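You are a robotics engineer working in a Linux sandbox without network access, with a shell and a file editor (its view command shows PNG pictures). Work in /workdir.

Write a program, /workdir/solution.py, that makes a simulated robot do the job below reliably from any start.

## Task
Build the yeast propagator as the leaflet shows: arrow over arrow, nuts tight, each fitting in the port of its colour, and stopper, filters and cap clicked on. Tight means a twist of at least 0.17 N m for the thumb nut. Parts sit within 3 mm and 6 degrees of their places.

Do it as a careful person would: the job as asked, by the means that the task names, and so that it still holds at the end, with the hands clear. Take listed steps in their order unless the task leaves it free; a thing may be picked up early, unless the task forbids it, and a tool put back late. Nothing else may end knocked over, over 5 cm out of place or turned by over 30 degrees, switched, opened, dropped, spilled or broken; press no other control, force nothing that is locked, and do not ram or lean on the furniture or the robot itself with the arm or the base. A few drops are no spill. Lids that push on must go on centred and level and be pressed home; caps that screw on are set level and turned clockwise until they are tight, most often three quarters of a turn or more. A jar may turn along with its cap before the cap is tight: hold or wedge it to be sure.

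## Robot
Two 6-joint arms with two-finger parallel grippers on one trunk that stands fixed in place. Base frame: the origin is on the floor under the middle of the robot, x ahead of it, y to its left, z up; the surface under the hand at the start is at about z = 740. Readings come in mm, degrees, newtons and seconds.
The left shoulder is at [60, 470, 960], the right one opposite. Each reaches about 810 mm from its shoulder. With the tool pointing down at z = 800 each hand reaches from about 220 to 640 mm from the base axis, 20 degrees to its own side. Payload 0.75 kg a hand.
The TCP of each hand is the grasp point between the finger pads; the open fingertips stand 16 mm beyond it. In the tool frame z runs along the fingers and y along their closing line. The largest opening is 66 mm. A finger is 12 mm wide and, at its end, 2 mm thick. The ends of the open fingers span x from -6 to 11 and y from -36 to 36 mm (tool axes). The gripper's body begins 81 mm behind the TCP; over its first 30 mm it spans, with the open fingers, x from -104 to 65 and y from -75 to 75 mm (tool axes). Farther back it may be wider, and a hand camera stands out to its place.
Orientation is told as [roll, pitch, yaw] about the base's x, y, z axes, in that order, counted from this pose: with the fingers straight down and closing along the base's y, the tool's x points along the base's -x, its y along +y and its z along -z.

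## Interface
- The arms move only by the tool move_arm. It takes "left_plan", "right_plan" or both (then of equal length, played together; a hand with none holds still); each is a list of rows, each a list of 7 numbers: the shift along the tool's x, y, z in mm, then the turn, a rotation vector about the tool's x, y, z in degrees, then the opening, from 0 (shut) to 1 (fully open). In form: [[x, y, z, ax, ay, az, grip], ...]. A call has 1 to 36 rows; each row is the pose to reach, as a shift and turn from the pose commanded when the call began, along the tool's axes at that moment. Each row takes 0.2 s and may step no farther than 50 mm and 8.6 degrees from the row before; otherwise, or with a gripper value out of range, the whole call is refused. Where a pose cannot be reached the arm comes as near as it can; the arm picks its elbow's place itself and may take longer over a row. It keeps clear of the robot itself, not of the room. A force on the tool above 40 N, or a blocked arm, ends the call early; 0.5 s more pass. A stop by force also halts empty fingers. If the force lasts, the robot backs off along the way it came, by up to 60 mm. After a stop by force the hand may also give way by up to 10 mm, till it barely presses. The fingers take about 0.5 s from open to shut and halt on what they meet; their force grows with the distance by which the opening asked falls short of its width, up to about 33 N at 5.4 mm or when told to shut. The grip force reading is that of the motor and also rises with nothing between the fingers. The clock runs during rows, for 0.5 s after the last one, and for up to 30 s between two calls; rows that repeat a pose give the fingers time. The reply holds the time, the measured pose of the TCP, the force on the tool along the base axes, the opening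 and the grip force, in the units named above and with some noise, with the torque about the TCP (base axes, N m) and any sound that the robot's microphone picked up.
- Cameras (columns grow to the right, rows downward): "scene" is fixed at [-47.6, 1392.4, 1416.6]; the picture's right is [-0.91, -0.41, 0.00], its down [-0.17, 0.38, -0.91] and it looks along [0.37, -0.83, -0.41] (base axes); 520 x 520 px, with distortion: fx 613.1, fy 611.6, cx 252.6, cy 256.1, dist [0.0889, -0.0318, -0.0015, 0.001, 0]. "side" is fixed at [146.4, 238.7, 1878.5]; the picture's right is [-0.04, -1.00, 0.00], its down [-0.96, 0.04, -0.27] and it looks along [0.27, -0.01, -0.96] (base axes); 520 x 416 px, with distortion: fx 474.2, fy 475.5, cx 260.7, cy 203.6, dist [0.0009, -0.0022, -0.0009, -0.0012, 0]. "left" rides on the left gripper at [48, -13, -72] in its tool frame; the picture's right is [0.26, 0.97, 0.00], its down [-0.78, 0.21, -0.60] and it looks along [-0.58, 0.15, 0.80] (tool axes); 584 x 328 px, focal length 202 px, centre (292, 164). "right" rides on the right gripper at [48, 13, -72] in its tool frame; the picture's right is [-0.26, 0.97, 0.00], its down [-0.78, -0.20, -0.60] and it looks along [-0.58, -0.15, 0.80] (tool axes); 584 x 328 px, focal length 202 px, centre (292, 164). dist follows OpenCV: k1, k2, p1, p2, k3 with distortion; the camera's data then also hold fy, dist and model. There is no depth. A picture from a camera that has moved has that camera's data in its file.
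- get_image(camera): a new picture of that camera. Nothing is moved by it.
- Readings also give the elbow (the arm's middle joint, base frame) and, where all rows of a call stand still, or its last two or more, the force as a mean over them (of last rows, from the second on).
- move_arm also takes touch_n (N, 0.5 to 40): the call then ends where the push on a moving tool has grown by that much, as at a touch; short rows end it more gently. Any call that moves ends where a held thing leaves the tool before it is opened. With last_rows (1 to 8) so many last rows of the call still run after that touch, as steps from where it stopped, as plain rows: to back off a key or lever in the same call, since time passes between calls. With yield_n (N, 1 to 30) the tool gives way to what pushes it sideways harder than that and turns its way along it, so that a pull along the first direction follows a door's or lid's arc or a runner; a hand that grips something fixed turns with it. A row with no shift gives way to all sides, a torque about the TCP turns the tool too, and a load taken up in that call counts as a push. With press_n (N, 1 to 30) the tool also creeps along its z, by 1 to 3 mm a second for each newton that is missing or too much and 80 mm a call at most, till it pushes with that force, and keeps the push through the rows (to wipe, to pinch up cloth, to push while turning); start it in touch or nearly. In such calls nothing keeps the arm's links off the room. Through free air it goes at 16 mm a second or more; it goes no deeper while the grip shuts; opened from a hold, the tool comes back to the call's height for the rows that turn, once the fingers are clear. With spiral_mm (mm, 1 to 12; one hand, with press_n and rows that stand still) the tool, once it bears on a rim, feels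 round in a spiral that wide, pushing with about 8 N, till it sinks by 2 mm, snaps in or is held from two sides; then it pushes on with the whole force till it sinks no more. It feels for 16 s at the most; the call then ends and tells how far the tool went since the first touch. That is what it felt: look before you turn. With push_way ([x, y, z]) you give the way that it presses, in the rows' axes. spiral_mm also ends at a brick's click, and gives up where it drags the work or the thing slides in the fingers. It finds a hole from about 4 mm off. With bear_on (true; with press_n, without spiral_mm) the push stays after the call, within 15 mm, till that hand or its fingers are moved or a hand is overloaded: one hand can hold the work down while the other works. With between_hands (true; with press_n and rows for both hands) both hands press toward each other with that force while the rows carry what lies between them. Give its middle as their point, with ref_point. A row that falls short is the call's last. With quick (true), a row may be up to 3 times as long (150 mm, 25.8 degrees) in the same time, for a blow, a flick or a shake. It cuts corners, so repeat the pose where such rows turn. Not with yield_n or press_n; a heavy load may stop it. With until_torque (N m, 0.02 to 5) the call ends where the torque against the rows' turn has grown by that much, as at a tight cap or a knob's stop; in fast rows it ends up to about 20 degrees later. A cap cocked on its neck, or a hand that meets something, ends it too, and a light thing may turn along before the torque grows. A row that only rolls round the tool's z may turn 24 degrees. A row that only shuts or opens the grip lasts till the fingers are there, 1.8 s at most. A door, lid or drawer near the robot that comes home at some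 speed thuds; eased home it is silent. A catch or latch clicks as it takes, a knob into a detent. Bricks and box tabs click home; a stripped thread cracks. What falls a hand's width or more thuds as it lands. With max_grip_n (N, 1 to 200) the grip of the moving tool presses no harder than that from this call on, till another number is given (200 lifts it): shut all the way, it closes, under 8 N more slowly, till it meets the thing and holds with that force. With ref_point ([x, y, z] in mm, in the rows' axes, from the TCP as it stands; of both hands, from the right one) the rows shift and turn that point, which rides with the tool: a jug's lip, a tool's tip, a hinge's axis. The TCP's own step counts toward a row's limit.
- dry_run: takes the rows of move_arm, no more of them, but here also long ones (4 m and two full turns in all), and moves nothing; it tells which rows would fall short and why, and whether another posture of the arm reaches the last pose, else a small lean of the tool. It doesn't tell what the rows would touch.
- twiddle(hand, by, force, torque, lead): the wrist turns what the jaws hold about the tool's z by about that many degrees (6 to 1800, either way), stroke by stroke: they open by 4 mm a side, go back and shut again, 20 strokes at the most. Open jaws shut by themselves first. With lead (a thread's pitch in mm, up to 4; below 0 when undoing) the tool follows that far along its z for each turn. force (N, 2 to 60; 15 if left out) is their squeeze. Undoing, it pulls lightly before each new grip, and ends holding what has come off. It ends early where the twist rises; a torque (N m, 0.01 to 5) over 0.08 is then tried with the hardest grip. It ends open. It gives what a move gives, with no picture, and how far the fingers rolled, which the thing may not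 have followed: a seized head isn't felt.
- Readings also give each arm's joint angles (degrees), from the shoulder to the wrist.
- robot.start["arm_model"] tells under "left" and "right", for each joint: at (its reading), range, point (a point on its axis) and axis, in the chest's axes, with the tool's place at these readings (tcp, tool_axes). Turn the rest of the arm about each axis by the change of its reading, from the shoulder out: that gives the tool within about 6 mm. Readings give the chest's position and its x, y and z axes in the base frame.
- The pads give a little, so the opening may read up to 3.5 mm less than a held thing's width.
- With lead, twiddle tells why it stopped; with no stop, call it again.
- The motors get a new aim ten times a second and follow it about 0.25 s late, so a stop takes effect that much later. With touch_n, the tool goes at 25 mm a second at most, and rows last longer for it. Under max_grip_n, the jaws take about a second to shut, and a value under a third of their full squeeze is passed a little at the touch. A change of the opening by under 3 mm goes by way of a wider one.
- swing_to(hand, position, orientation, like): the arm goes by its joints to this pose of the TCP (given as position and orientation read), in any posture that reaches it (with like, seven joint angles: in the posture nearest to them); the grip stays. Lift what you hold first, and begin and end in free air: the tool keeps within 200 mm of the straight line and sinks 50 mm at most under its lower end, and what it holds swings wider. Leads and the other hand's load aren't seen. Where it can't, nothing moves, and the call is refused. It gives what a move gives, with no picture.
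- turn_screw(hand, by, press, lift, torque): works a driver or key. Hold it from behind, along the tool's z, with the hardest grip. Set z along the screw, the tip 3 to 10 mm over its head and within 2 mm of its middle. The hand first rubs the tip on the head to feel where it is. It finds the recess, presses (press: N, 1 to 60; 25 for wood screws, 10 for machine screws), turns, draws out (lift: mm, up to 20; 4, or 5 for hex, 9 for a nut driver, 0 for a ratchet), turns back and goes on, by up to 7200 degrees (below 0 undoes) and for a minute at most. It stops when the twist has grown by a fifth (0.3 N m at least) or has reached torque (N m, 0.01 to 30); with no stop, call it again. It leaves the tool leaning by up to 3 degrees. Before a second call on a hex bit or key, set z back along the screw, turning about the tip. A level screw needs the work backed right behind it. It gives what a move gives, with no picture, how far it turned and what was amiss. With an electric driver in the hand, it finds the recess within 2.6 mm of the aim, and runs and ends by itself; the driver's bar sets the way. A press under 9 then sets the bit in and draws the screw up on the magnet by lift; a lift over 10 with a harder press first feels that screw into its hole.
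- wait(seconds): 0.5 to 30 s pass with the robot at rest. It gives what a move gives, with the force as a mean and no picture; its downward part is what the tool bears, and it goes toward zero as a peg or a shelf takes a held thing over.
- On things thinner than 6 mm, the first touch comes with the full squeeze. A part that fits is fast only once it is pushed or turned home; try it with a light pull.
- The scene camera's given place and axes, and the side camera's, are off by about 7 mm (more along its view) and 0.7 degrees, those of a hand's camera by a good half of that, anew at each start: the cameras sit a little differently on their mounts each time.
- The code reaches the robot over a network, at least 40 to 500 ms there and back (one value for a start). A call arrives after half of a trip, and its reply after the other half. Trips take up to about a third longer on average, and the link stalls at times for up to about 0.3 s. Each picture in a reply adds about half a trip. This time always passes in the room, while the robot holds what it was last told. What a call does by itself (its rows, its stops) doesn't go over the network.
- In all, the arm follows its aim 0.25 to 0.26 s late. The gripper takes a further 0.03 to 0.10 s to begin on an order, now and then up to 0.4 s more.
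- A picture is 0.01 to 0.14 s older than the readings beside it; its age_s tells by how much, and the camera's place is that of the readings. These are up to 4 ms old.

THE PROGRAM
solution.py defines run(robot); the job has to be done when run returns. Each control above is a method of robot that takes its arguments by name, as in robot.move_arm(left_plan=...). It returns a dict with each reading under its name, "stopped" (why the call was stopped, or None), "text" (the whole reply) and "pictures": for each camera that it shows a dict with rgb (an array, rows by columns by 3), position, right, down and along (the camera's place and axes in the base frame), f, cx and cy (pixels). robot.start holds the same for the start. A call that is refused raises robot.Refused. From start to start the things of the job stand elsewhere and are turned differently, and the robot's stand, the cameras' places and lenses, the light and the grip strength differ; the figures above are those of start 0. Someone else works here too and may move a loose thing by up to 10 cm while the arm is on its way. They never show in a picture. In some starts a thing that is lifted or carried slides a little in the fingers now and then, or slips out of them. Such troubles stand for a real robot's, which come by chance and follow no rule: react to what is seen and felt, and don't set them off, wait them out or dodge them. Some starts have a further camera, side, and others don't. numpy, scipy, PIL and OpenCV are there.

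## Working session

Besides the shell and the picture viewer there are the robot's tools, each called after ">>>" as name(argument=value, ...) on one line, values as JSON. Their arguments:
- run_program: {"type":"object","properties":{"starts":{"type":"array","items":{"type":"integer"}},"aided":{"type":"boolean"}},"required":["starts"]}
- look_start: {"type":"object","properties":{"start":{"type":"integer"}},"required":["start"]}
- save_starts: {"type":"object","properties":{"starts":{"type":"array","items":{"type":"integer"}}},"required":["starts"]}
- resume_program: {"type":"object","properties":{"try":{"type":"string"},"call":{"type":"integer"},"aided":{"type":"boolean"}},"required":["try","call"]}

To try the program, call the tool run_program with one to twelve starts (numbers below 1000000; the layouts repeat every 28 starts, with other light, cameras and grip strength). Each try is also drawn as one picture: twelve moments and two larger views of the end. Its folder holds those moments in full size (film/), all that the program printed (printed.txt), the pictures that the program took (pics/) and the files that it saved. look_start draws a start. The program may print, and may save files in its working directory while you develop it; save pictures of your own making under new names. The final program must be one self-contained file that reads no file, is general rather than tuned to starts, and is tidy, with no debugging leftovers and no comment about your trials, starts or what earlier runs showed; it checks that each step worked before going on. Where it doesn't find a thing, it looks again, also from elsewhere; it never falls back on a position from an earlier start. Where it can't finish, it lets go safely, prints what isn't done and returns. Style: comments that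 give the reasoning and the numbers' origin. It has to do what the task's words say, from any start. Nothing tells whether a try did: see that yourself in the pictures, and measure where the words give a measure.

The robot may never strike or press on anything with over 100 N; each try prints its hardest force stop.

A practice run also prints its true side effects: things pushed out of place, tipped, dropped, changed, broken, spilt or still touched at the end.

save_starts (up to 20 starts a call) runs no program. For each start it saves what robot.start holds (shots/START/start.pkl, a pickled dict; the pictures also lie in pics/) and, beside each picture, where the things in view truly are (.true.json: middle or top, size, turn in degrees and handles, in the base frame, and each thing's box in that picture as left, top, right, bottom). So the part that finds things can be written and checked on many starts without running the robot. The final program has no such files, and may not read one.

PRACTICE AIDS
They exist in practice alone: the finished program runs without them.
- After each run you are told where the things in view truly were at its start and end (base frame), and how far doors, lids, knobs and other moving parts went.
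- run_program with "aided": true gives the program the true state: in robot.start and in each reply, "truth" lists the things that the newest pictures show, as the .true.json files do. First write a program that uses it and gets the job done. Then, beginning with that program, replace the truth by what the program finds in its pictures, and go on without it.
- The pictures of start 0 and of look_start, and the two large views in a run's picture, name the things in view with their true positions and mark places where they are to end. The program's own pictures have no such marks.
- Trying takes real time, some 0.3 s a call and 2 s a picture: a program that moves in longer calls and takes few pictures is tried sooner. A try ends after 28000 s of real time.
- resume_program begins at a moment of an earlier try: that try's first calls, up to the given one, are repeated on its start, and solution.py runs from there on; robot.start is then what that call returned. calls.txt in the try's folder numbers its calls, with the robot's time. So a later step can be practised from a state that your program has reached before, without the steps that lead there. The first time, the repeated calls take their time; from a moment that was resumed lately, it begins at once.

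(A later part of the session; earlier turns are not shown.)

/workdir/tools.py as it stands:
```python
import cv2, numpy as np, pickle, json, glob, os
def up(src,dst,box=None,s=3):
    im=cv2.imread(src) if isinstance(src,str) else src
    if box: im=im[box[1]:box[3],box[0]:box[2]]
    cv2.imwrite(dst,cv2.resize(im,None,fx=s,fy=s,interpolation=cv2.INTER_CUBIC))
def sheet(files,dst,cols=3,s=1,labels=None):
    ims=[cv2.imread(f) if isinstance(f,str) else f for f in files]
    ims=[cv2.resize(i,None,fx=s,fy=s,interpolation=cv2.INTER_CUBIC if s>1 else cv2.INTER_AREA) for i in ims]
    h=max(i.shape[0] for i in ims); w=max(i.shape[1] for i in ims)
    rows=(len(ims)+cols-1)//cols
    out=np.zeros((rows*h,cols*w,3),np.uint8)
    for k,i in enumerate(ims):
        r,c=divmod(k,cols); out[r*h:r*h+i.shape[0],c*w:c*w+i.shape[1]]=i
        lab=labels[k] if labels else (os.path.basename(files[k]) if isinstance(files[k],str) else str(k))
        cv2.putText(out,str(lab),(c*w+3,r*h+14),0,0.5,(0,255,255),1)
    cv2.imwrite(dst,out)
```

View /workdir/v/a.png

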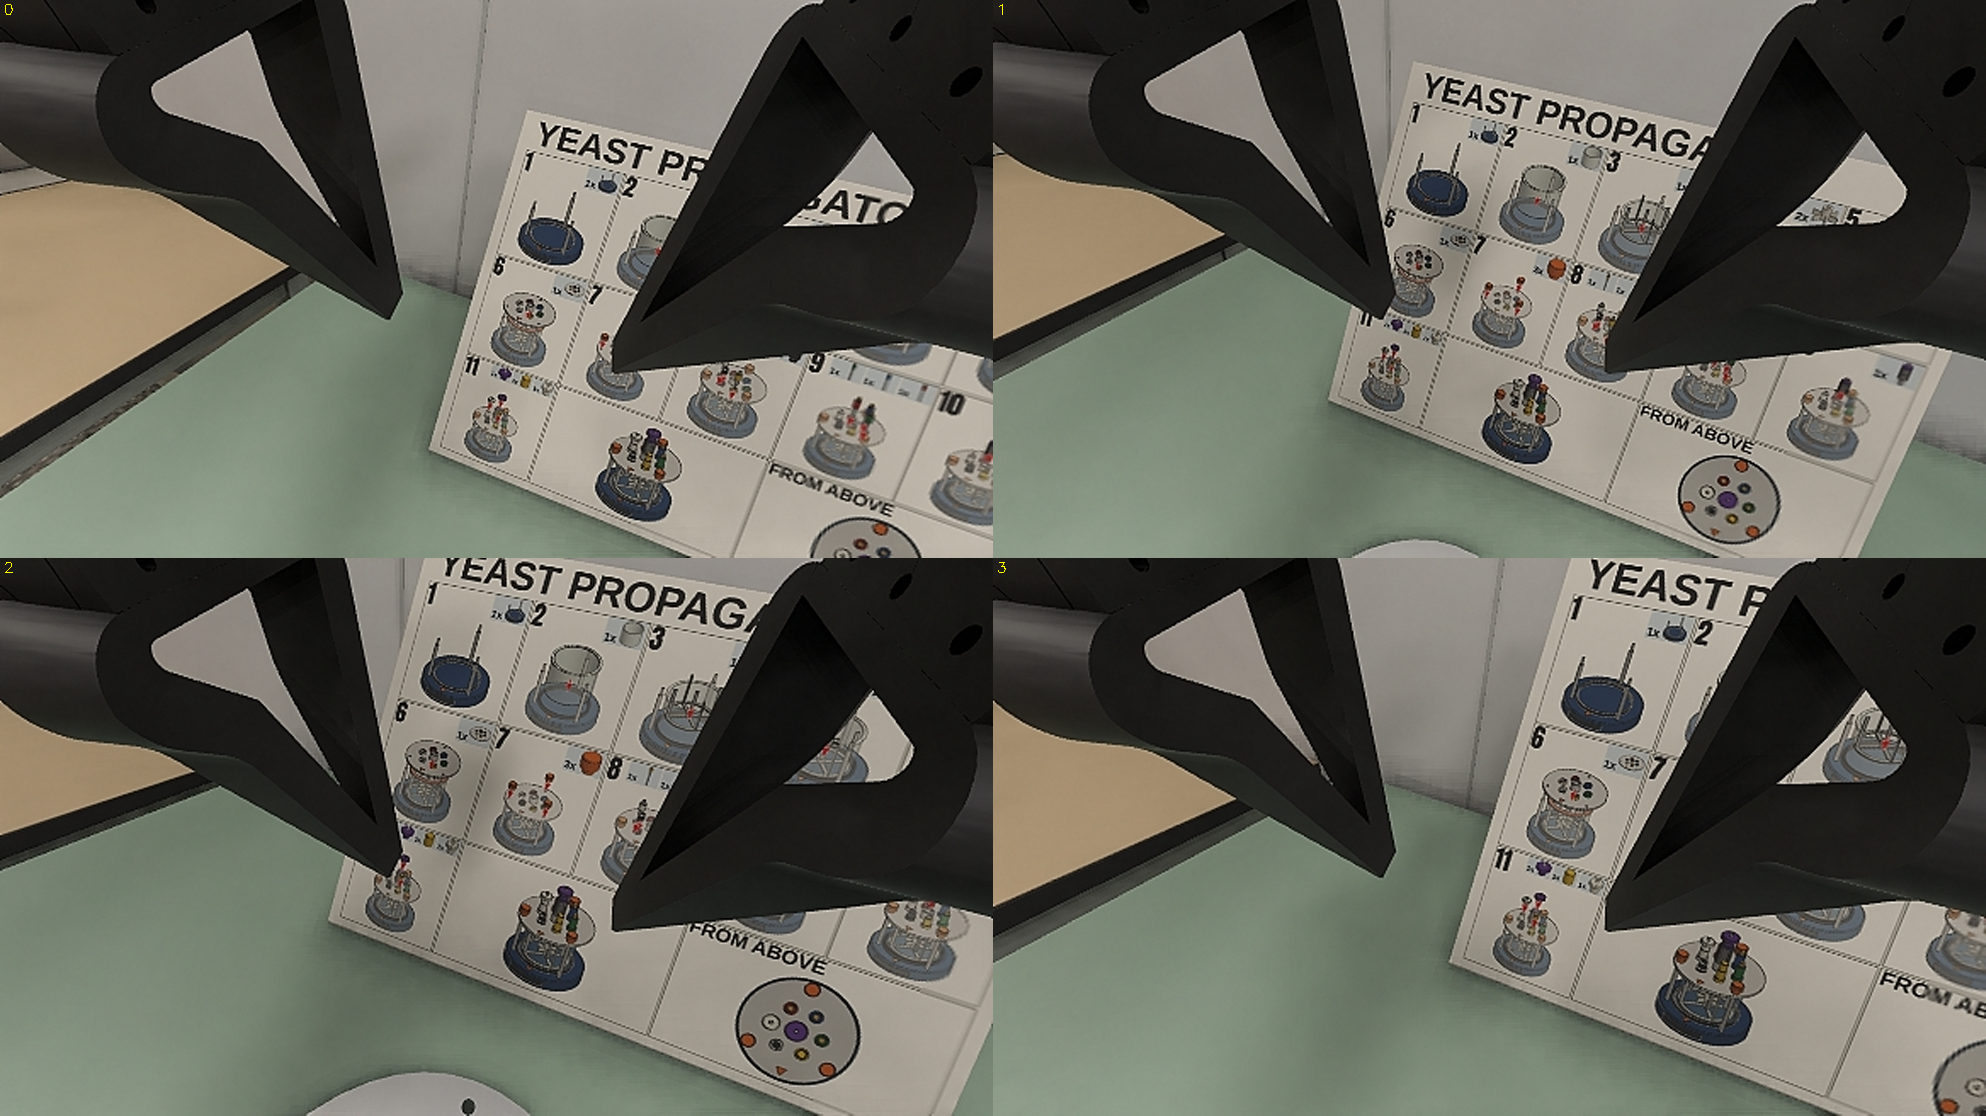

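```bash
cd /workdir; cat > kin.py <<'E'
import numpy as np
from scipy.spatial.transform import Rotation as Ro
def rot(a,deg):
    a=np.asarray(a,float); t=np.radians(deg); K=np.array([[0,-a[2],a[1]],[a[2],0,-a[0]],[-a[1],a[0],0]])
    return np.eye(3)+np.sin(t)*K+(1-np.cos(t))*K@K
if __name__=='__main__':
    import pickle
    np.set_printoptions(precision=3,suppress=True)
    for st in (0,1,5):
      d=pickle.load(open(f'shots/{st}/start.pkl','rb'))
      for h in('left','right'):
        m=d['arm_model'][h]; ax=np.array(m['axis']); pt=np.array(m['point']); tcp=np.array(m['tcp']); T=np.array(m['tool_axes']).T
        for j in range(7):
            if j==2: continue
            R=rot(ax[j]/np.linalg.norm(ax[j]),-m['at'][j]); c=pt[j].copy()
            ax[j+1:]=ax[j+1:]@R.T; pt[j+1:]=(pt[j+1:]-c)@R.T+c; tcp=R@(tcp-c)+c; T=R@T
        print(st,h,ax.round(3).tolist(),pt.round(1).tolist(),tcp,T.round(3).tolist())
E
python3 kin.py
```

```text
0 left [[0.0, 0.0, -1.0], [-0.0, 1.0, 0.0], [0.0, 0.0, 0.0], [-0.0, 1.0, -0.0], [-0.0, 0.0, -1.0], [-0.0, 1.0, -0.0], [-0.0, -0.0, -1.0]] [[60.0, 470.0, -48.0], [60.0, 470.0, 0.0], [60.0, 470.0, 0.0], [119.5, 470.0, 300.0], [119.6, 470.0, 500.0], [119.6, 470.0, 600.0], [119.6, 470.0, 704.7]] [119.491 470.014 799.748] [[1.0, 0.001, -0.001], [-0.001, 1.0, 0.0], [0.001, -0.0, 1.0]]
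0 right [[0.0, 0.0, 1.0], [0.0, 1.0, 0.0], [0.0, 0.0, 0.0], [0.0, 1.0, -0.0], [0.0, -0.0, 1.0], [0.0, 1.0, 0.0], [-0.0, -0.0, 1.0]] [[60.0, -470.0, -48.1], [60.0, -470.0, 0.0], [60.0, -470.0, 0.0], [119.6, -470.0, 300.0], [119.5, -470.0, 500.0], [119.6, -470.0, 599.9], [119.5, -470.1, 704.7]] [ 119.46  -470.075  799.666] [[1.0, -0.001, -0.001], [0.001, 1.0, -0.0], [0.001, 0.0, 1.0]]
1 left [[0.0, 0.0, -1.0], [-0.0, 1.0, 0.0], [0.0, 0.0, 0.0], [-0.0, 1.0, 0.0], [-0.0, -0.0, -1.0], [-0.0, 1.0, -0.0], [-0.0, 0.0, -1.0]] [[60.0, 470.0, -48.0], [60.0, 470.0, 0.0], [60.0, 470.0, 0.0], [119.5, 470.0, 300.0], [119.6, 470.0, 500.1], [119.5, 470.0, 600.0], [119.6, 470.0, 704.9]] [119.441 469.916 799.861] [[1.0, 0.001, -0.001], [-0.001, 1.0, -0.0], [0.001, -0.0, 1.0]]
1 right [[0.0, 0.0, 1.0], [0.0, 1.0, 0.0], [0.0, 0.0, 0.0], [0.0, 1.0, -0.0], [-0.0, 0.0, 1.0], [0.0, 1.0, -0.0], [-0.0, 0.0, 1.0]] [[60.0, -470.0, -48.1], [60.0, -470.0, 0.0], [60.0, -470.0, 0.0], [119.6, -470.0, 300.0], [119.6, -470.0, 499.9], [119.5, -470.0, 600.0], [119.5, -470.0, 704.8]] [ 119.48  -469.967  799.712] [[1.0, -0.001, -0.001], [0.001, 1.0, 0.0], [0.001, -0.0, 1.0]]
5 left [[0.0, 0.0, -1.0], [0.0, 1.0, 0.0], [0.0, 0.0, 0.0], [0.0, 1.0, -0.0], [-0.0, 0.0, -1.0], [-0.0, 1.0, 0.0], [-0.0, 0.0, -1.0]] [[60.0, 470.0, -48.0], [60.0, 470.0, 0.0], [60.0, 470.0, 0.0], [119.6, 470.0, 300.0], [119.6, 470.0, 499.9], [119.6, 470.0, 599.9], [119.5, 470.0, 704.7]] [119.489 469.94  799.666] [[1.0, 0.001, -0.001], [-0.001, 1.0, -0.0], [0.001, 0.0, 1.0]]
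5 right [[0.0, 0.0, 1.0], [-0.0, 1.0, 0.0], [0.0, 0.0, 0.0], [-0.0, 1.0, -0.0], [-0.0, -0.0, 1.0], [0.0, 1.0, 0.0], [-0.0, -0.0, 1.0]] [[60.0, -470.0, -48.1], [60.0, -470.0, 0.0], [60.0, -470.0, 0.0], [119.6, -470.0, 300.0], [119.6, -470.0, 500.0], [119.6, -470.0, 600.0], [119.6, -470.0, 704.8]] [ 119.533 -469.981  799.827] [[1.0, -0.001, -0.001], [0.001, 1.0, -0.0], [0.001, 0.0, 1.0]]
```

```bash
cd /workdir; cat > base.py <<'E'
import numpy as np, pickle, time, cv2
from scipy.spatial.transform import Rotation as Ro
R0=np.diag([-1.,1,-1])
def rpy(r,p,y): return Ro.from_euler('xyz',[r,p,y],degrees=True).as_matrix()@R0
def torpy(R): return Ro.from_matrix(R@R0).as_euler('xyz',degrees=True)
def rv(v): return Ro.from_rotvec(v,degrees=True).as_matrix()
def lg(R): return Ro.from_matrix(R).as_rotvec(degrees=True)
def Rz(d): c,s=np.cos(np.radians(d)),np.sin(np.radians(d)); return np.array([[c,-s,0],[s,c,0],[0,0,1.]])
def Ry(d): c,s=np.cos(np.radians(d)),np.sin(np.radians(d)); return np.array([[c,0,s],[0,1.,0],[-s,0,c]])
SH={'left':np.array([60,470,960.]),'right':np.array([60,-470,960.])}
SG={'left':np.array([-1,1,1,-1,1,-1.]),'right':np.ones(6)}
def fk(h,q,full=False):
    A1=Rz(q[0]); A2=A1@Ry(q[1]); e=SH[h]+A2@[59.55,0,300]; A3=A2@Ry(q[2]); w=e+A3[:,2]*300
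    A4=A3@Rz(q[3]); A5=A4@Ry(q[4]); A6=A5@Rz(q[5]); p=w+A6[:,2]*199.8
    if full: return p,A6,np.array([A1[:,2],A2[:,1],A3[:,1],A4[:,2],A5[:,1],A6[:,2]]),np.array([SH[h],SH[h],e,w,w,w])
    return p,A6
def jac(h,q):
    p,R,ax,pt=fk(h,q,True); return np.vstack([np.cross(ax,p-pt).T,ax.T])
def ik(h,p,R):
    w=np.asarray(p)-199.8*R[:,2]-SH[h]; a1=np.degrees(np.arctan2(w[1],w[0])); r=np.hypot(w[0],w[1]); d=np.hypot(r,w[2])
    L=np.hypot(59.55,300); b=np.degrees(np.arctan2(59.55,300))
    c=(d*d-L*L-9e4)/(600*L)
    if c>1: return None
    g=np.arccos(c); q3=np.degrees(g)+b
    q2=np.degrees(np.arctan2(r,w[2])-np.arctan2(300*np.sin(g),L+300*np.cos(g)))-b
    M=(Rz(a1)@Ry(q2+q3)).T@R
    q5=np.degrees(np.arccos(np.clip(M[2,2],-1,1))); q4=np.degrees(np.arctan2(M[1,2],M[0,2])); q6=np.degrees(np.arctan2(M[2,1],-M[2,0]))
    if abs(q4)>90: q5=-q5; q4-=180*np.sign(q4); q6-=180*np.sign(q6)
    return np.array([a1,q2,q3,q4,q5,q6])
def qread(o,h): return np.delete(np.array(o[h+'_joint angles']),2)*SG[h]
def aim(h,t,tilt=0,spin=0,daz=0):
    d=np.asarray(t)-SH[h]; az=np.degrees(np.arctan2(d[1],d[0]))
    return Rz(az+daz)@Ry(-tilt)@R0@Rz(-spin)
class Bot:
    def __init__(s,robot):
        s.r=robot; s.last=robot.start; s.log=[]
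        s.cmd={h:[np.array(s.last[h+'_position'],float),rpy(0,0,0),1.0] for h in('left','right')}
        s.keep('start',{},robot.start)
    def keep(s,name,kw,o):
        d={k:v for k,v in o.items() if k!='pictures'}
        d['name']=name; d['kw']=kw; d['cmd']={h:[np.array(x) for x in c] for h,c in s.cmd.items()}
        d['pictures']={c:dict(p) for c,p in o.get('pictures',{}).items()} if name in('get_image','start') else {}
        d['last']={k:v for k,v in s.last.items() if k not in('pictures','truth')}
        s.log.append(d)
    def call(s,name,**kw):
        t=time.time(); o=getattr(s.r,name)(**kw); dt=time.time()-t
        if 'left_position' in o: s.last=o
        s.keep(name,kw,o); s.dt=dt
        return o
    def pose(s,h): return np.array(s.last[h+'_position'],float),rpy(*s.last[h+'_orientation'])
    def rep(s,h,o,w):
        p,R,g=s.cmd[h]; pm,Rm=s.pose(h); qc=ik(h,p,R)
        print(len(s.log)-1,h,w,p.round(1),'err',(pm-p).round(1),lg(Rm@R.T).round(1),'dq',None if qc is None else (qread(o,h)-qc).round(1),'F',o[h+'_wrist_force'],o[h+'_wrist_torque'],'w',o[h+'_grip_width'],o[h+'_grasp_force'],o['stopped'],'dt %.1f'%s.dt,'t',o['t'])
    def swing(s,h,p,R):
        q=ik(h,p,R); s.cmd[h][:2]=[np.array(p,float),R]
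        o=s.call('swing_to',hand=h,position=[float(x) for x in p],orientation=[float(x) for x in torpy(R)],like=[float(x) for x in np.insert(q*SG[h],2,0)])
        s.rep(h,o,'swing'); return o
    def go(s,h,p,R=None,g=None,step=35,hold=1,**kw):
        p0,Ra,g0=s.cmd[h]; p=np.array(p,float); R=Ra if R is None else R; g=g0 if g is None else g
        d=Ra.T@(p-p0); w=lg(Ra.T@R)
        n=int(max(1,np.ceil(np.linalg.norm(d)/step),np.ceil(np.linalg.norm(w)/8)))
        rows=[list(d*k/n)+list(w*k/n)+[g] for k in range(1,n+1)]
        rows+= [rows[-1]]*hold
        s.cmd[h]=[p,R,g]
        o=s.call('move_arm',**{h+'_plan':[[float(x) for x in r] for r in rows]},**kw)
        s.rep(h,o,'go')
        return o
    def img(s,c):
        o=s.call('get_image',camera=c); print('img',c,len(s.log)-1,'dt %.1f'%s.dt); return o
    def save(s,f='log.pkl'): pickle.dump(s.log,open(f,'wb'))
    def view(s,h,t,dist,tilt=0,spin=0,daz=0,g=None,off=(0,0)):
        R=aim(h,t,tilt,spin,daz); p=np.array(t,float)-R@[off[0],off[1],dist]
        if ik(h,p,R) is None: print('unreachable',t,dist,tilt); return
        s.go(h,p,R,g); s.img(h)
E
cat base.py > solution.py; cat >> solution.py <<'E'
def run(robot):
    b=Bot(robot); L='left'; R='right'
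    b.swing(L,[330,300,1050],rpy(0,0,0)); b.img(L)
    b.swing(R,[330,-200,1000],rpy(0,0,0)); b.img(R)
    st=[506,259,770]; pl=[559,513,760]; ve=[353,445,800]; ga=[344,644,750]; ca=[323,101,780]
    for t,d,ti,sp in [(st,200,0,0),(st,170,0,40),(st,170,0,-40),(st,220,30,0),(st,160,0,90),(st,160,0,-90),(pl,200,0,0),(pl,100,0,0),(pl,50,0,0),(pl,50,0,60),(pl,80,20,-40),
        (pl,180,0,0),(ga,180,0,0),(ga,80,0,0),(ga,80,0,-70),(ga,180,0,0),(ve,150,0,0),(ve,80,0,0),(ve,80,0,70),(ve,150,30,0),(ve,180,0,0),(ca,200,0,0),(ca,80,0,0),(ca,80,0,50),(ca,120,30,0),(ca,220,0,0)]:
        b.view(L,t,d,ti,sp)
    b.go(L,[330,420,1050],rpy(0,0,0))
    im=[338,-29,755]; nu=[422,-76,752]; n3=[501,-220,752]
    for t,d,ti,sp in [(im,180,0,0),(im,50,0,0),(im,50,0,60),(im,60,30,0),(nu,150,0,0),(nu,45,0,0),(nu,50,30,0),([500,-10,760],60,30,0),([470,90,760],70,45,0),(nu,150,0,0),([500,-155,752],45,0,0),([500,-155,752],45,30,0),(n3,45,0,0),(n3,180,0,0),
        ([625,-131,890],90,45,0),([625,-131,890],40,45,0),([615,-87,870],40,45,0),([604,-42,870],40,55,0),([594,3,870],40,60,0),([594,3,870],130,60,0)]:
        b.view(R,t,d,ti,sp)
    b.save()
E
```

```text
(no output)
```

>>> run_program(starts=[0])

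```text
start 0: the program ran to its end; ended at 124 s after 97 calls; force stops 0; side effects: none; picture: runs/005_start0/film.png
truly, at the start (base frame, mm): propagator stand middle [506.0, 259.0, 821.0], turned -90.0 degrees; culture vessel middle [353.0, 445.0, 792.0], turned -90.0 degrees; baffle cage middle [323.0, 101.0, 782.0], turned -88.0 degrees; impeller middle [338.0, -29.0, 754.0], turned -86.0 degrees; impeller middle [332.0, -107.0, 754.0], turned -102.0 degrees; vessel gasket middle [344.0, 644.0, 746.0], turned -73.0 degrees; head plate middle [559.0, 513.0, 754.0], turned -85.0 degrees; acidity probe middle [573.0, 93.0, 820.0], turned -77.0 degrees; oxygen probe middle [584.0, 48.0, 820.0], turned -77.0 degrees; temperature probe middle [594.0, 3.0, 820.0], turned -77.0 degrees; air pipe middle [604.0, -42.0, 815.0], turned -77.0 degrees; sample pipe middle [615.0, -87.0, 815.0], turned -77.0 degrees; exhaust condenser middle [625.0, -131.0, 867.0], turned -77.0 degrees; thumb nut middle [422.0, 12.0, 752.0], turned 7.0 degrees; thumb nut middle [422.0, -76.0, 752.0], turned -9.0 degrees; thumb nut middle [501.0, -220.0, 752.0], turned 8.0 degrees
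truly, at the end (base frame, mm): propagator stand middle [506.0, 259.0, 821.0], turned -90.0 degrees; culture vessel middle [353.0, 445.0, 792.0], turned -90.0 degrees; baffle cage middle [323.0, 101.0, 782.0], turned -88.0 degrees; impeller middle [338.0, -29.0, 754.0], turned -86.0 degrees; impeller middle [332.0, -107.0, 754.0], turned -102.0 degrees; vessel gasket middle [344.0, 644.0, 746.0], turned -73.0 degrees; head plate middle [559.0, 513.0, 754.0], turned -85.0 degrees; acidity probe middle [580.0, 85.0, 820.0], turned -67.0 degrees; oxygen probe middle [591.0, 41.0, 820.0], turned -94.0 degrees; temperature probe middle [601.0, -3.0, 820.0], turned -84.0 degrees; air pipe middle [609.0, -48.0, 815.0], turned -87.0 degrees; sample pipe middle [620.0, -93.0, 815.0], turned -90.0 degrees; exhaust condenser middle [630.0, -138.0, 867.0], turned -29.0 degrees; thumb nut middle [422.0, 12.0, 752.0], turned 7.0 degrees; thumb nut middle [422.0, -76.0, 752.0], turned -9.0 degrees; thumb nut middle [498.0, -229.0, 752.0], turned 1.0 degrees
8.8
img right 73 dt 1.0
74 right go [440.8  50.1 809.5] err [-2.6 -3.4 -8.3] [-1.   0.9  0. ] dq [-0.1  0.4  0.2  1.1  0.7 -1.2] F [-1.2, -1.7, 2.8] [-0.08, 0.1, 0.0] w 65.9 0.1 None dt 1.0 t 100.6
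img right 75 dt 0.8
76 right go [422. -76. 902.] err [ -3.7  -2.9 -15. ] [-1.4  1.1  0.2] dq [ 0.1  1.2  0.8 -0.1 -0.1 -0.1] F [-3.3, -2.5, -1.6] [0.14, -0.05, -0.01] w 65.9 0.1 None dt 1.4 t 103.1
img right 77 dt 0.8
78 right go [ 500. -155.  797.] err [-3.8 -4.  -7.2] [-1.   1.   0.1] dq [-0.1  0.6  0.3 -0.2  0.4 -0.1] F [-2.9, -2.3, 1.1] [-0.12, 0.07, 0.02] w 65.9 0.1 None dt 1.1 t 105.5
img right 79 dt 1.0
80 right go [ 481.7 -168.1  791. ] err [ -4.5  -3.2 -15.5] [-1.2  1.7  0.2] dq [ 0.   1.8 -0.3  0.4  0.7 -0.7] F [5.1, 4.1, -2.5] [-0.16, 0.09, 0.06] w 65.9 0.1 None dt 1.2 t 107.6
img right 81 dt 0.8
82 right go [ 501. -220.  797.] err [-3.8 -3.3 -6.7] [-0.6  0.9  0.1] dq [-0.   0.5  0.5 -0.1  0.1 -0.1] F [-5.8, -3.1, -0.3] [0.07, -0.08, -0.03] w 65.9 0.1 None dt 1.4 t 109.7
img right 83 dt 0.7
84 right go [ 501. -220.  932.] err [ -4.3  -2.6 -21.8] [-1.4  2.3  0.2] dq [ 0.1  1.9  1.  -0.1 -0.1 -0.1] F [0.0, 1.3, -3.4] [0.11, -0.12, -0.01] w 65.9 0.1 None dt 1.2 t 111.7
img right 85 dt 1.2
86 right go [ 570.4 -163.7  953.6] err [ -0.7  -2.5 -20.5] [-1.2  1.9 -0.3] dq [-0.2  1.9  0.  -0.4  0.6  0.4] F [6.2, 5.2, -1.3] [-0.14, 0.12, 0.01] w 65.9 0.0 None dt 1.4 t 114.2
img right 87 dt 0.8
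88 right go [ 600.7 -145.6  918.3] err [ -3.6  -4.2 -10.6] [-0.9  1.3 -0.1] dq [-0.2  0.3  0.8 -0.3  0.5  0.2] F [-5.6, -2.5, 1.7] [-0.09, 0.11, 0.05] w 65.9 0.1 None dt 0.9 t 115.9
img right 89 dt 0.8
90 right go [ 591.7 -103.1  898.3] err [ -5.2  -2.3 -11. ] [-1.1  1.3 -0.1] dq [ 0.2  0.3  0.9 -1.   0.6  1. ] F [-5.4, -5.0, 1.2] [-0.04, 0.16, -0.04] w 65.9 0.1 None dt 1.8 t 117.6
img right 91 dt 1.1
92 right go [578.2 -62.3 892.9] err [ 19.4 -27.6  -1.7] [-0.4  0.2 -2.8] dq [-2.9  0.   0.  -0.4  0.4  0.2] F [-1.1, -5.8, 4.4] [-0.19, -0.09, -0.18] w 65.9 0.1 None dt 2.3 t 119.2
img right 93 dt 0.9
94 right go [568.1 -20.  890. ] err [ 23.7 -30.6  -3.1] [-0.7 -0.3 -2.8] dq [-3.2  0.1  0.4 -0.1 -0.3 -0.8] F [0.4, 7.0, -0.7] [-0.11, 0.2, -0.01] w 65.1 0.0 stopped in row 3 (right hand): the arm was blocked; the commanded pose is now the measured one dt 3.6 t 121.4
img right 95 dt 1.3
96 right go [509.7 -71.6 935. ] err [ 41.9 -54.2  -7.7] [-1. -0. -6.] dq [-6.5  0.7  0.1 -1.7 -0.3  0.7] F [5.6, 3.4, -2.5] [-0.13, 0.09, 0.06] w 65.7 0.0 None dt 2.2 t 123.3
img right 97 dt 0.8
```

```bash
cd /workdir; grep -v '^img' runs/005_start0/printed.txt | cut -c1-190 | head -32; cat >> tools.py <<'E'
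def load(run):
    return pickle.load(open(glob.glob(f'runs/{run}*/log.pkl')[0],'rb'))
def pics(log,cam=None):
    return [(i,c,p) for i,d in enumerate(log) for c,p in d['pictures'].items() if cam in(None,c) and i>0]
def bgr(p): return np.ascontiguousarray(p['rgb'][...,::-1])
E
python3 -c "
from tools import *
L=load('005'); P=pics(L,'left')
sheet([bgr(p) for i,c,p in P[1:13]],'v/a.png',3,1.1,[i for i,c,p in P[1:13]])
sheet([bgr(p) for i,c,p in P[13:]][:12],'v/b.png',3,1.1,[i for i,c,p in P[13:]])
P=pics(L,'right')
sheet([bgr(p) for i,c,p in P[1:]][:18],'v/c.png',3,1.1,[i for i,c,p in P[1:]])
"
```

```text
1 left swing [ 330.  300. 1050.] err [ 0.6 -1.6 -6.4] [1.  1.2 0.1] dq [-0.3  1.4 -0.2  0.2  0.4 -0.3] F [4.4, -3.2, 2.8] [0.05, 0.11, 0.02] w 65.8 0.1 None dt 0.8 t 1.3
3 right swing [ 330. -200. 1000.] err [  0.    0.7 -10.1] [-1.4  1.1  0.2] dq [ 0.1  1.7 -0.1 -0.2  0.3 -0.1] F [4.4, 4.7, 0.8] [-0.11, 0.08, 0.01] w 65.9 0.0 None dt 0.9 t 3.0
5 left go [506. 259. 970.] err [-2.8  0.9 -7.1] [ 0.5  1.1 -0.2] dq [-0.1  0.4  0.6 -0.   0.2  0.1] F [-7.5, 3.2, -1.9] [-0.07, -0.12, -0.01] w 65.8 0.1 None dt 1.2 t 5.4
7 left go [506. 259. 940.] err [-1.5  0.1 -3.7] [ 0.2  0.5 -0.3] dq [-0.1  0.2  0.3 -0.1  0.   0.3] F [1.0, -0.9, 2.9] [0.05, 0.15, 0.0] w 65.8 0.0 None dt 1.1 t 7.7
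9 left go [506. 259. 940.] err [-2.3  1.1 -6.9] [0.6 0.9 0.2] dq [-0.1  0.5  0.3  0.1  0.2 -0.2] F [-2.3, 1.8, -1.3] [0.03, -0.05, 0.03] w 65.8 0.1 None dt 1.8 t 11.2
11 left go [406.6 306.  960.5] err [-1.2  1.9 -8.9] [ 0.4  1.5 -0.1] dq [ 0.4  1.1  0.2 -0.9  0.3  1.2] F [5.8, -1.1, 0.3] [0.08, 0.15, 0.02] w 65.8 0.1 None dt 1.7 t 13.8
13 left go [506. 259. 930.] err [-4.   1.4 -7.5] [0.5 0.9 0. ] dq [-0.1  0.2  1.1 -0.  -0.3  0. ] F [-6.2, 2.2, -0.6] [-0.04, -0.08, -0.02] w 65.8 0.1 None dt 2.3 t 17.5
15 left go [506. 259. 930.] err [-2.7  0.3 -7.2] [ 0.4  0.9 -0.1] dq [-0.1  0.5  0.5 -0.  -0.   0. ] F [-1.8, 0.1, 0.4] [0.07, 0.07, 0.0] w 65.8 0.0 None dt 4.2 t 23.4
17 left go [559. 513. 960.] err [-3.3 -0.2 -7.2] [-0.1  0.9 -0.3] dq [-0.   0.2  1.1 -0.  -0.3  0.4] F [-8.1, -0.4, -1.3] [0.07, -0.18, 0.01] w 65.8 0.1 None dt 2.4 t 27.8
19 left go [559. 513. 860.] err [-2.1  0.2 -2.1] [-0.   0.4 -0.3] dq [ 0.1  0.1  0.4 -0.   0.   0.4] F [2.2, -0.4, 2.3] [0.02, 0.14, -0.05] w 65.8 0.1 None dt 1.1 t 29.7
21 left go [559. 513. 810.] err [-2.6  0.2 -2.8] [-0.   0.5 -0.3] dq [ 0.1  0.1  0.4 -0.   0.   0.4] F [0.9, -0.3, 2.4] [0.02, 0.2, -0.07] w 65.8 0.0 None dt 1.1 t 31.4
23 left go [559. 513. 810.] err [-3.9  0.1 -5.7] [-0.1  0.8 -0.4] dq [ 0.1  0.5  0.4 -0.   0.   0.5] F [-0.9, -0.7, 2.0] [0.04, 0.15, -0.02] w 65.8 0.1 None dt 1.6 t 34.2
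25 left go [531.7 510.7 835.2] err [ -4.2  -1.9 -14.3] [-0.   1.9 -0.4] dq [-0.2  1.8 -0.1  0.2  0.2 -0. ] F [7.4, 0.4, -2.8] [0.03, 0.15, -0.05] w 65.8 0.0 None dt 2.3 t 38.1
27 left go [559. 513. 940.] err [-4.  -1.3 -7.7] [ 0.2  1.1 -0.4] dq [-0.2  0.2  1.1  0.3 -0.2  0.2] F [-7.9, -0.8, -1.7] [0.06, -0.19, 0.0] w 65.8 0.0 None dt 1.5 t 40.6
29 left go [344. 644. 930.] err [-1.2 -1.7 -7.6] [-0.9  1.4  0. ] dq [-0.2  1.3 -0.1 -0.   0.5 -0.1] F [4.7, 1.9, -0.3] [-0.1, 0.14, -0.01] w 65.8 0.1 None dt 1.5 t 43.4
31 left go [344. 644. 830.] err [ 0.1 -0.7 -0.3] [-0.2  0.3 -0.1] dq [-0.1  0.2 -0.3 -0.   0.5  0. ] F [2.1, 0.6, 3.6] [-0.1, 0.16, 0.0] w 65.8 0.0 None dt 1.1 t 45.3
33 left go [344. 644. 830.] err [-0.6 -1.  -1.8] [-0.3  0.3  0. ] dq [-0.1  0.4  0.  -0.   0.1 -0.1] F [1.4, 0.7, 1.1] [-0.05, 0.13, 0.01] w 65.8 0.1 None dt 1.7 t 48.4
35 left go [344. 644. 930.] err [ -4.2  -2.9 -11.1] [-1.1  1.6 -0.5] dq [ 0.   1.2  0.9 -0.1 -0.2  0.5] F [0.5, 0.0, -3.3] [0.12, -0.09, -0.01] w 65.8 0.0 None dt 2.5 t 51.6
37 left go [353. 445. 950.] err [-4.6  2.  -8.6] [ 0.   1.7 -0.1] dq [ 0.4  0.9  0.8 -0.1  0.1  0.5] F [-0.8, 0.2, -3.2] [-0.03, -0.12, 0.0] w 65.8 0.1 None dt 1.3 t 54.0
39 left go [353. 445. 880.] err [-0.9  1.7 -0.6] [ 0.   0.3 -0. ] dq [ 0.4  0.1 -0.  -0.   0.2  0.5] F [0.2, -0.2, 2.3] [0.02, 0.13, 0.0] w 65.8 0.1 None dt 0.9 t 55.7
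41 left go [353. 445. 880.] err [-1.3  0.7 -2.2] [0.3 0.3 0.2] dq [-0.   0.3  0.2  0.2 -0.1 -0.2] F [1.1, -0.4, 1.0] [-0.02, 0.06, 0.01] w 65.8 0.0 None dt 1.6 t 58.8
43 left go [278.3 451.4 929.9] err [-0.7 -0.3 -2.2] [ 0.1  0.7 -0.1] dq [-0.3  0.6 -0.1  0.3  0.2 -0.4] F [5.1, -1.7, 1.4] [0.07, 0.12, 0.0] w 65.8 0.1 None dt 1.6 t 62.1
45 left go [353. 445. 980.] err [-4.6  1.  -5.6] [ 0.1  0.7 -0. ] dq [ 0.1 -0.   1.2 -0.  -0.3  0.1] F [-3.9, 0.5, -2.3] [-0.06, -0.14, 0.0] w 65.8 0.0 None dt 1.0 t 64.1
47 left go [323. 101. 980.] err [-1.4  4.  -7.8] [0.7 0.6 0. ] dq [ 0.2  0.1  1.3 -0.1 -0.5  0.2] F [-3.7, 6.4, -2.3] [-0.1, -0.13, 0.0] w 65.8 0.1 None dt 1.8 t 67.4
49 left go [323. 101. 860.] err [ 1.2  1.3 -2.7] [0.3 0.3 0.1] dq [ 0.2  0.4 -0.1 -0.1  0.1  0.2] F [0.2, -0.3, 2.3] [0.09, 0.02, -0.01] w 65.8 0.0 None dt 1.1 t 69.4
51 left go [323. 101. 860.] err [ 0.3  2.  -3.7] [ 0.3  0.4 -0.3] dq [ 0.2  0.4  0.1 -0.2  0.1  0.7] F [-0.3, 1.0, 2.4] [0.09, 0.01, -0.03] w 65.8 0.1 None dt 1.4 t 72.1
53 left go [288.2 149.9 883.9] err [-1.8  2.3 -9.2] [ 1.5  0.8 -0.1] dq [-0.2  1.2 -0.   0.7  0.5 -0.5] F [2.4, -3.7, -2.3] [0.15, 0.04, -0.06] w 65.8 0.1 None dt 1.4 t 75.0
55 left go [ 323.  101. 1000.] err [-2.8  1.7 -7.4] [ 0.9  0.6 -0.3] dq [-0.2  0.4  0.9 -0.  -0.   0.2] F [-4.4, 5.8, -1.9] [-0.1, -0.13, -0.02] w 65.8 0.1 None dt 1.1 t 77.0
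57 left go [ 330.  420. 1050.] err [ 1.5 -1.  -5.3] [ 0.2  1.  -0.2] dq [-0.1  1.   0.1 -0.  -0.   0.2] F [5.0, -1.0, 1.0] [-0.03, -0.14, 0.01] w 65.8 0.0 None dt 1.9 t 80.3
58 right go [338. -29. 935.] err [-1.2 -4.1 -7.9] [-1.1  0.6 -0.3] dq [-0.1  0.3  1.  -0.1 -0.   0.2] F [-4.5, -6.8, -0.9] [0.13, -0.11, -0.01] w 65.9 0.0 None dt 2.0 t 82.8
60 right go [338. -29. 805.] err [ 1.1 -2.7 -2.7] [-0.7  0.3 -0.4] dq [-0.2  0.5 -0.4 -0.2  0.7  0.2] F [1.0, 0.5, 1.9] [-0.13, 0.06, 0.0] w 65.9 0.0 None dt 1.1 t 84.9
62 right go [338. -29. 805.] err [ 0.2 -3.1 -4.8] [-0.8  0.4 -0.6] dq [-0.2  0.6 -0.1 -0.2  0.4  0.5] F [0.9, 0.0, 1.2] [-0.04, 0.06, 0.03] w 65.9 0.2 None dt 1.6 t 87.8
```

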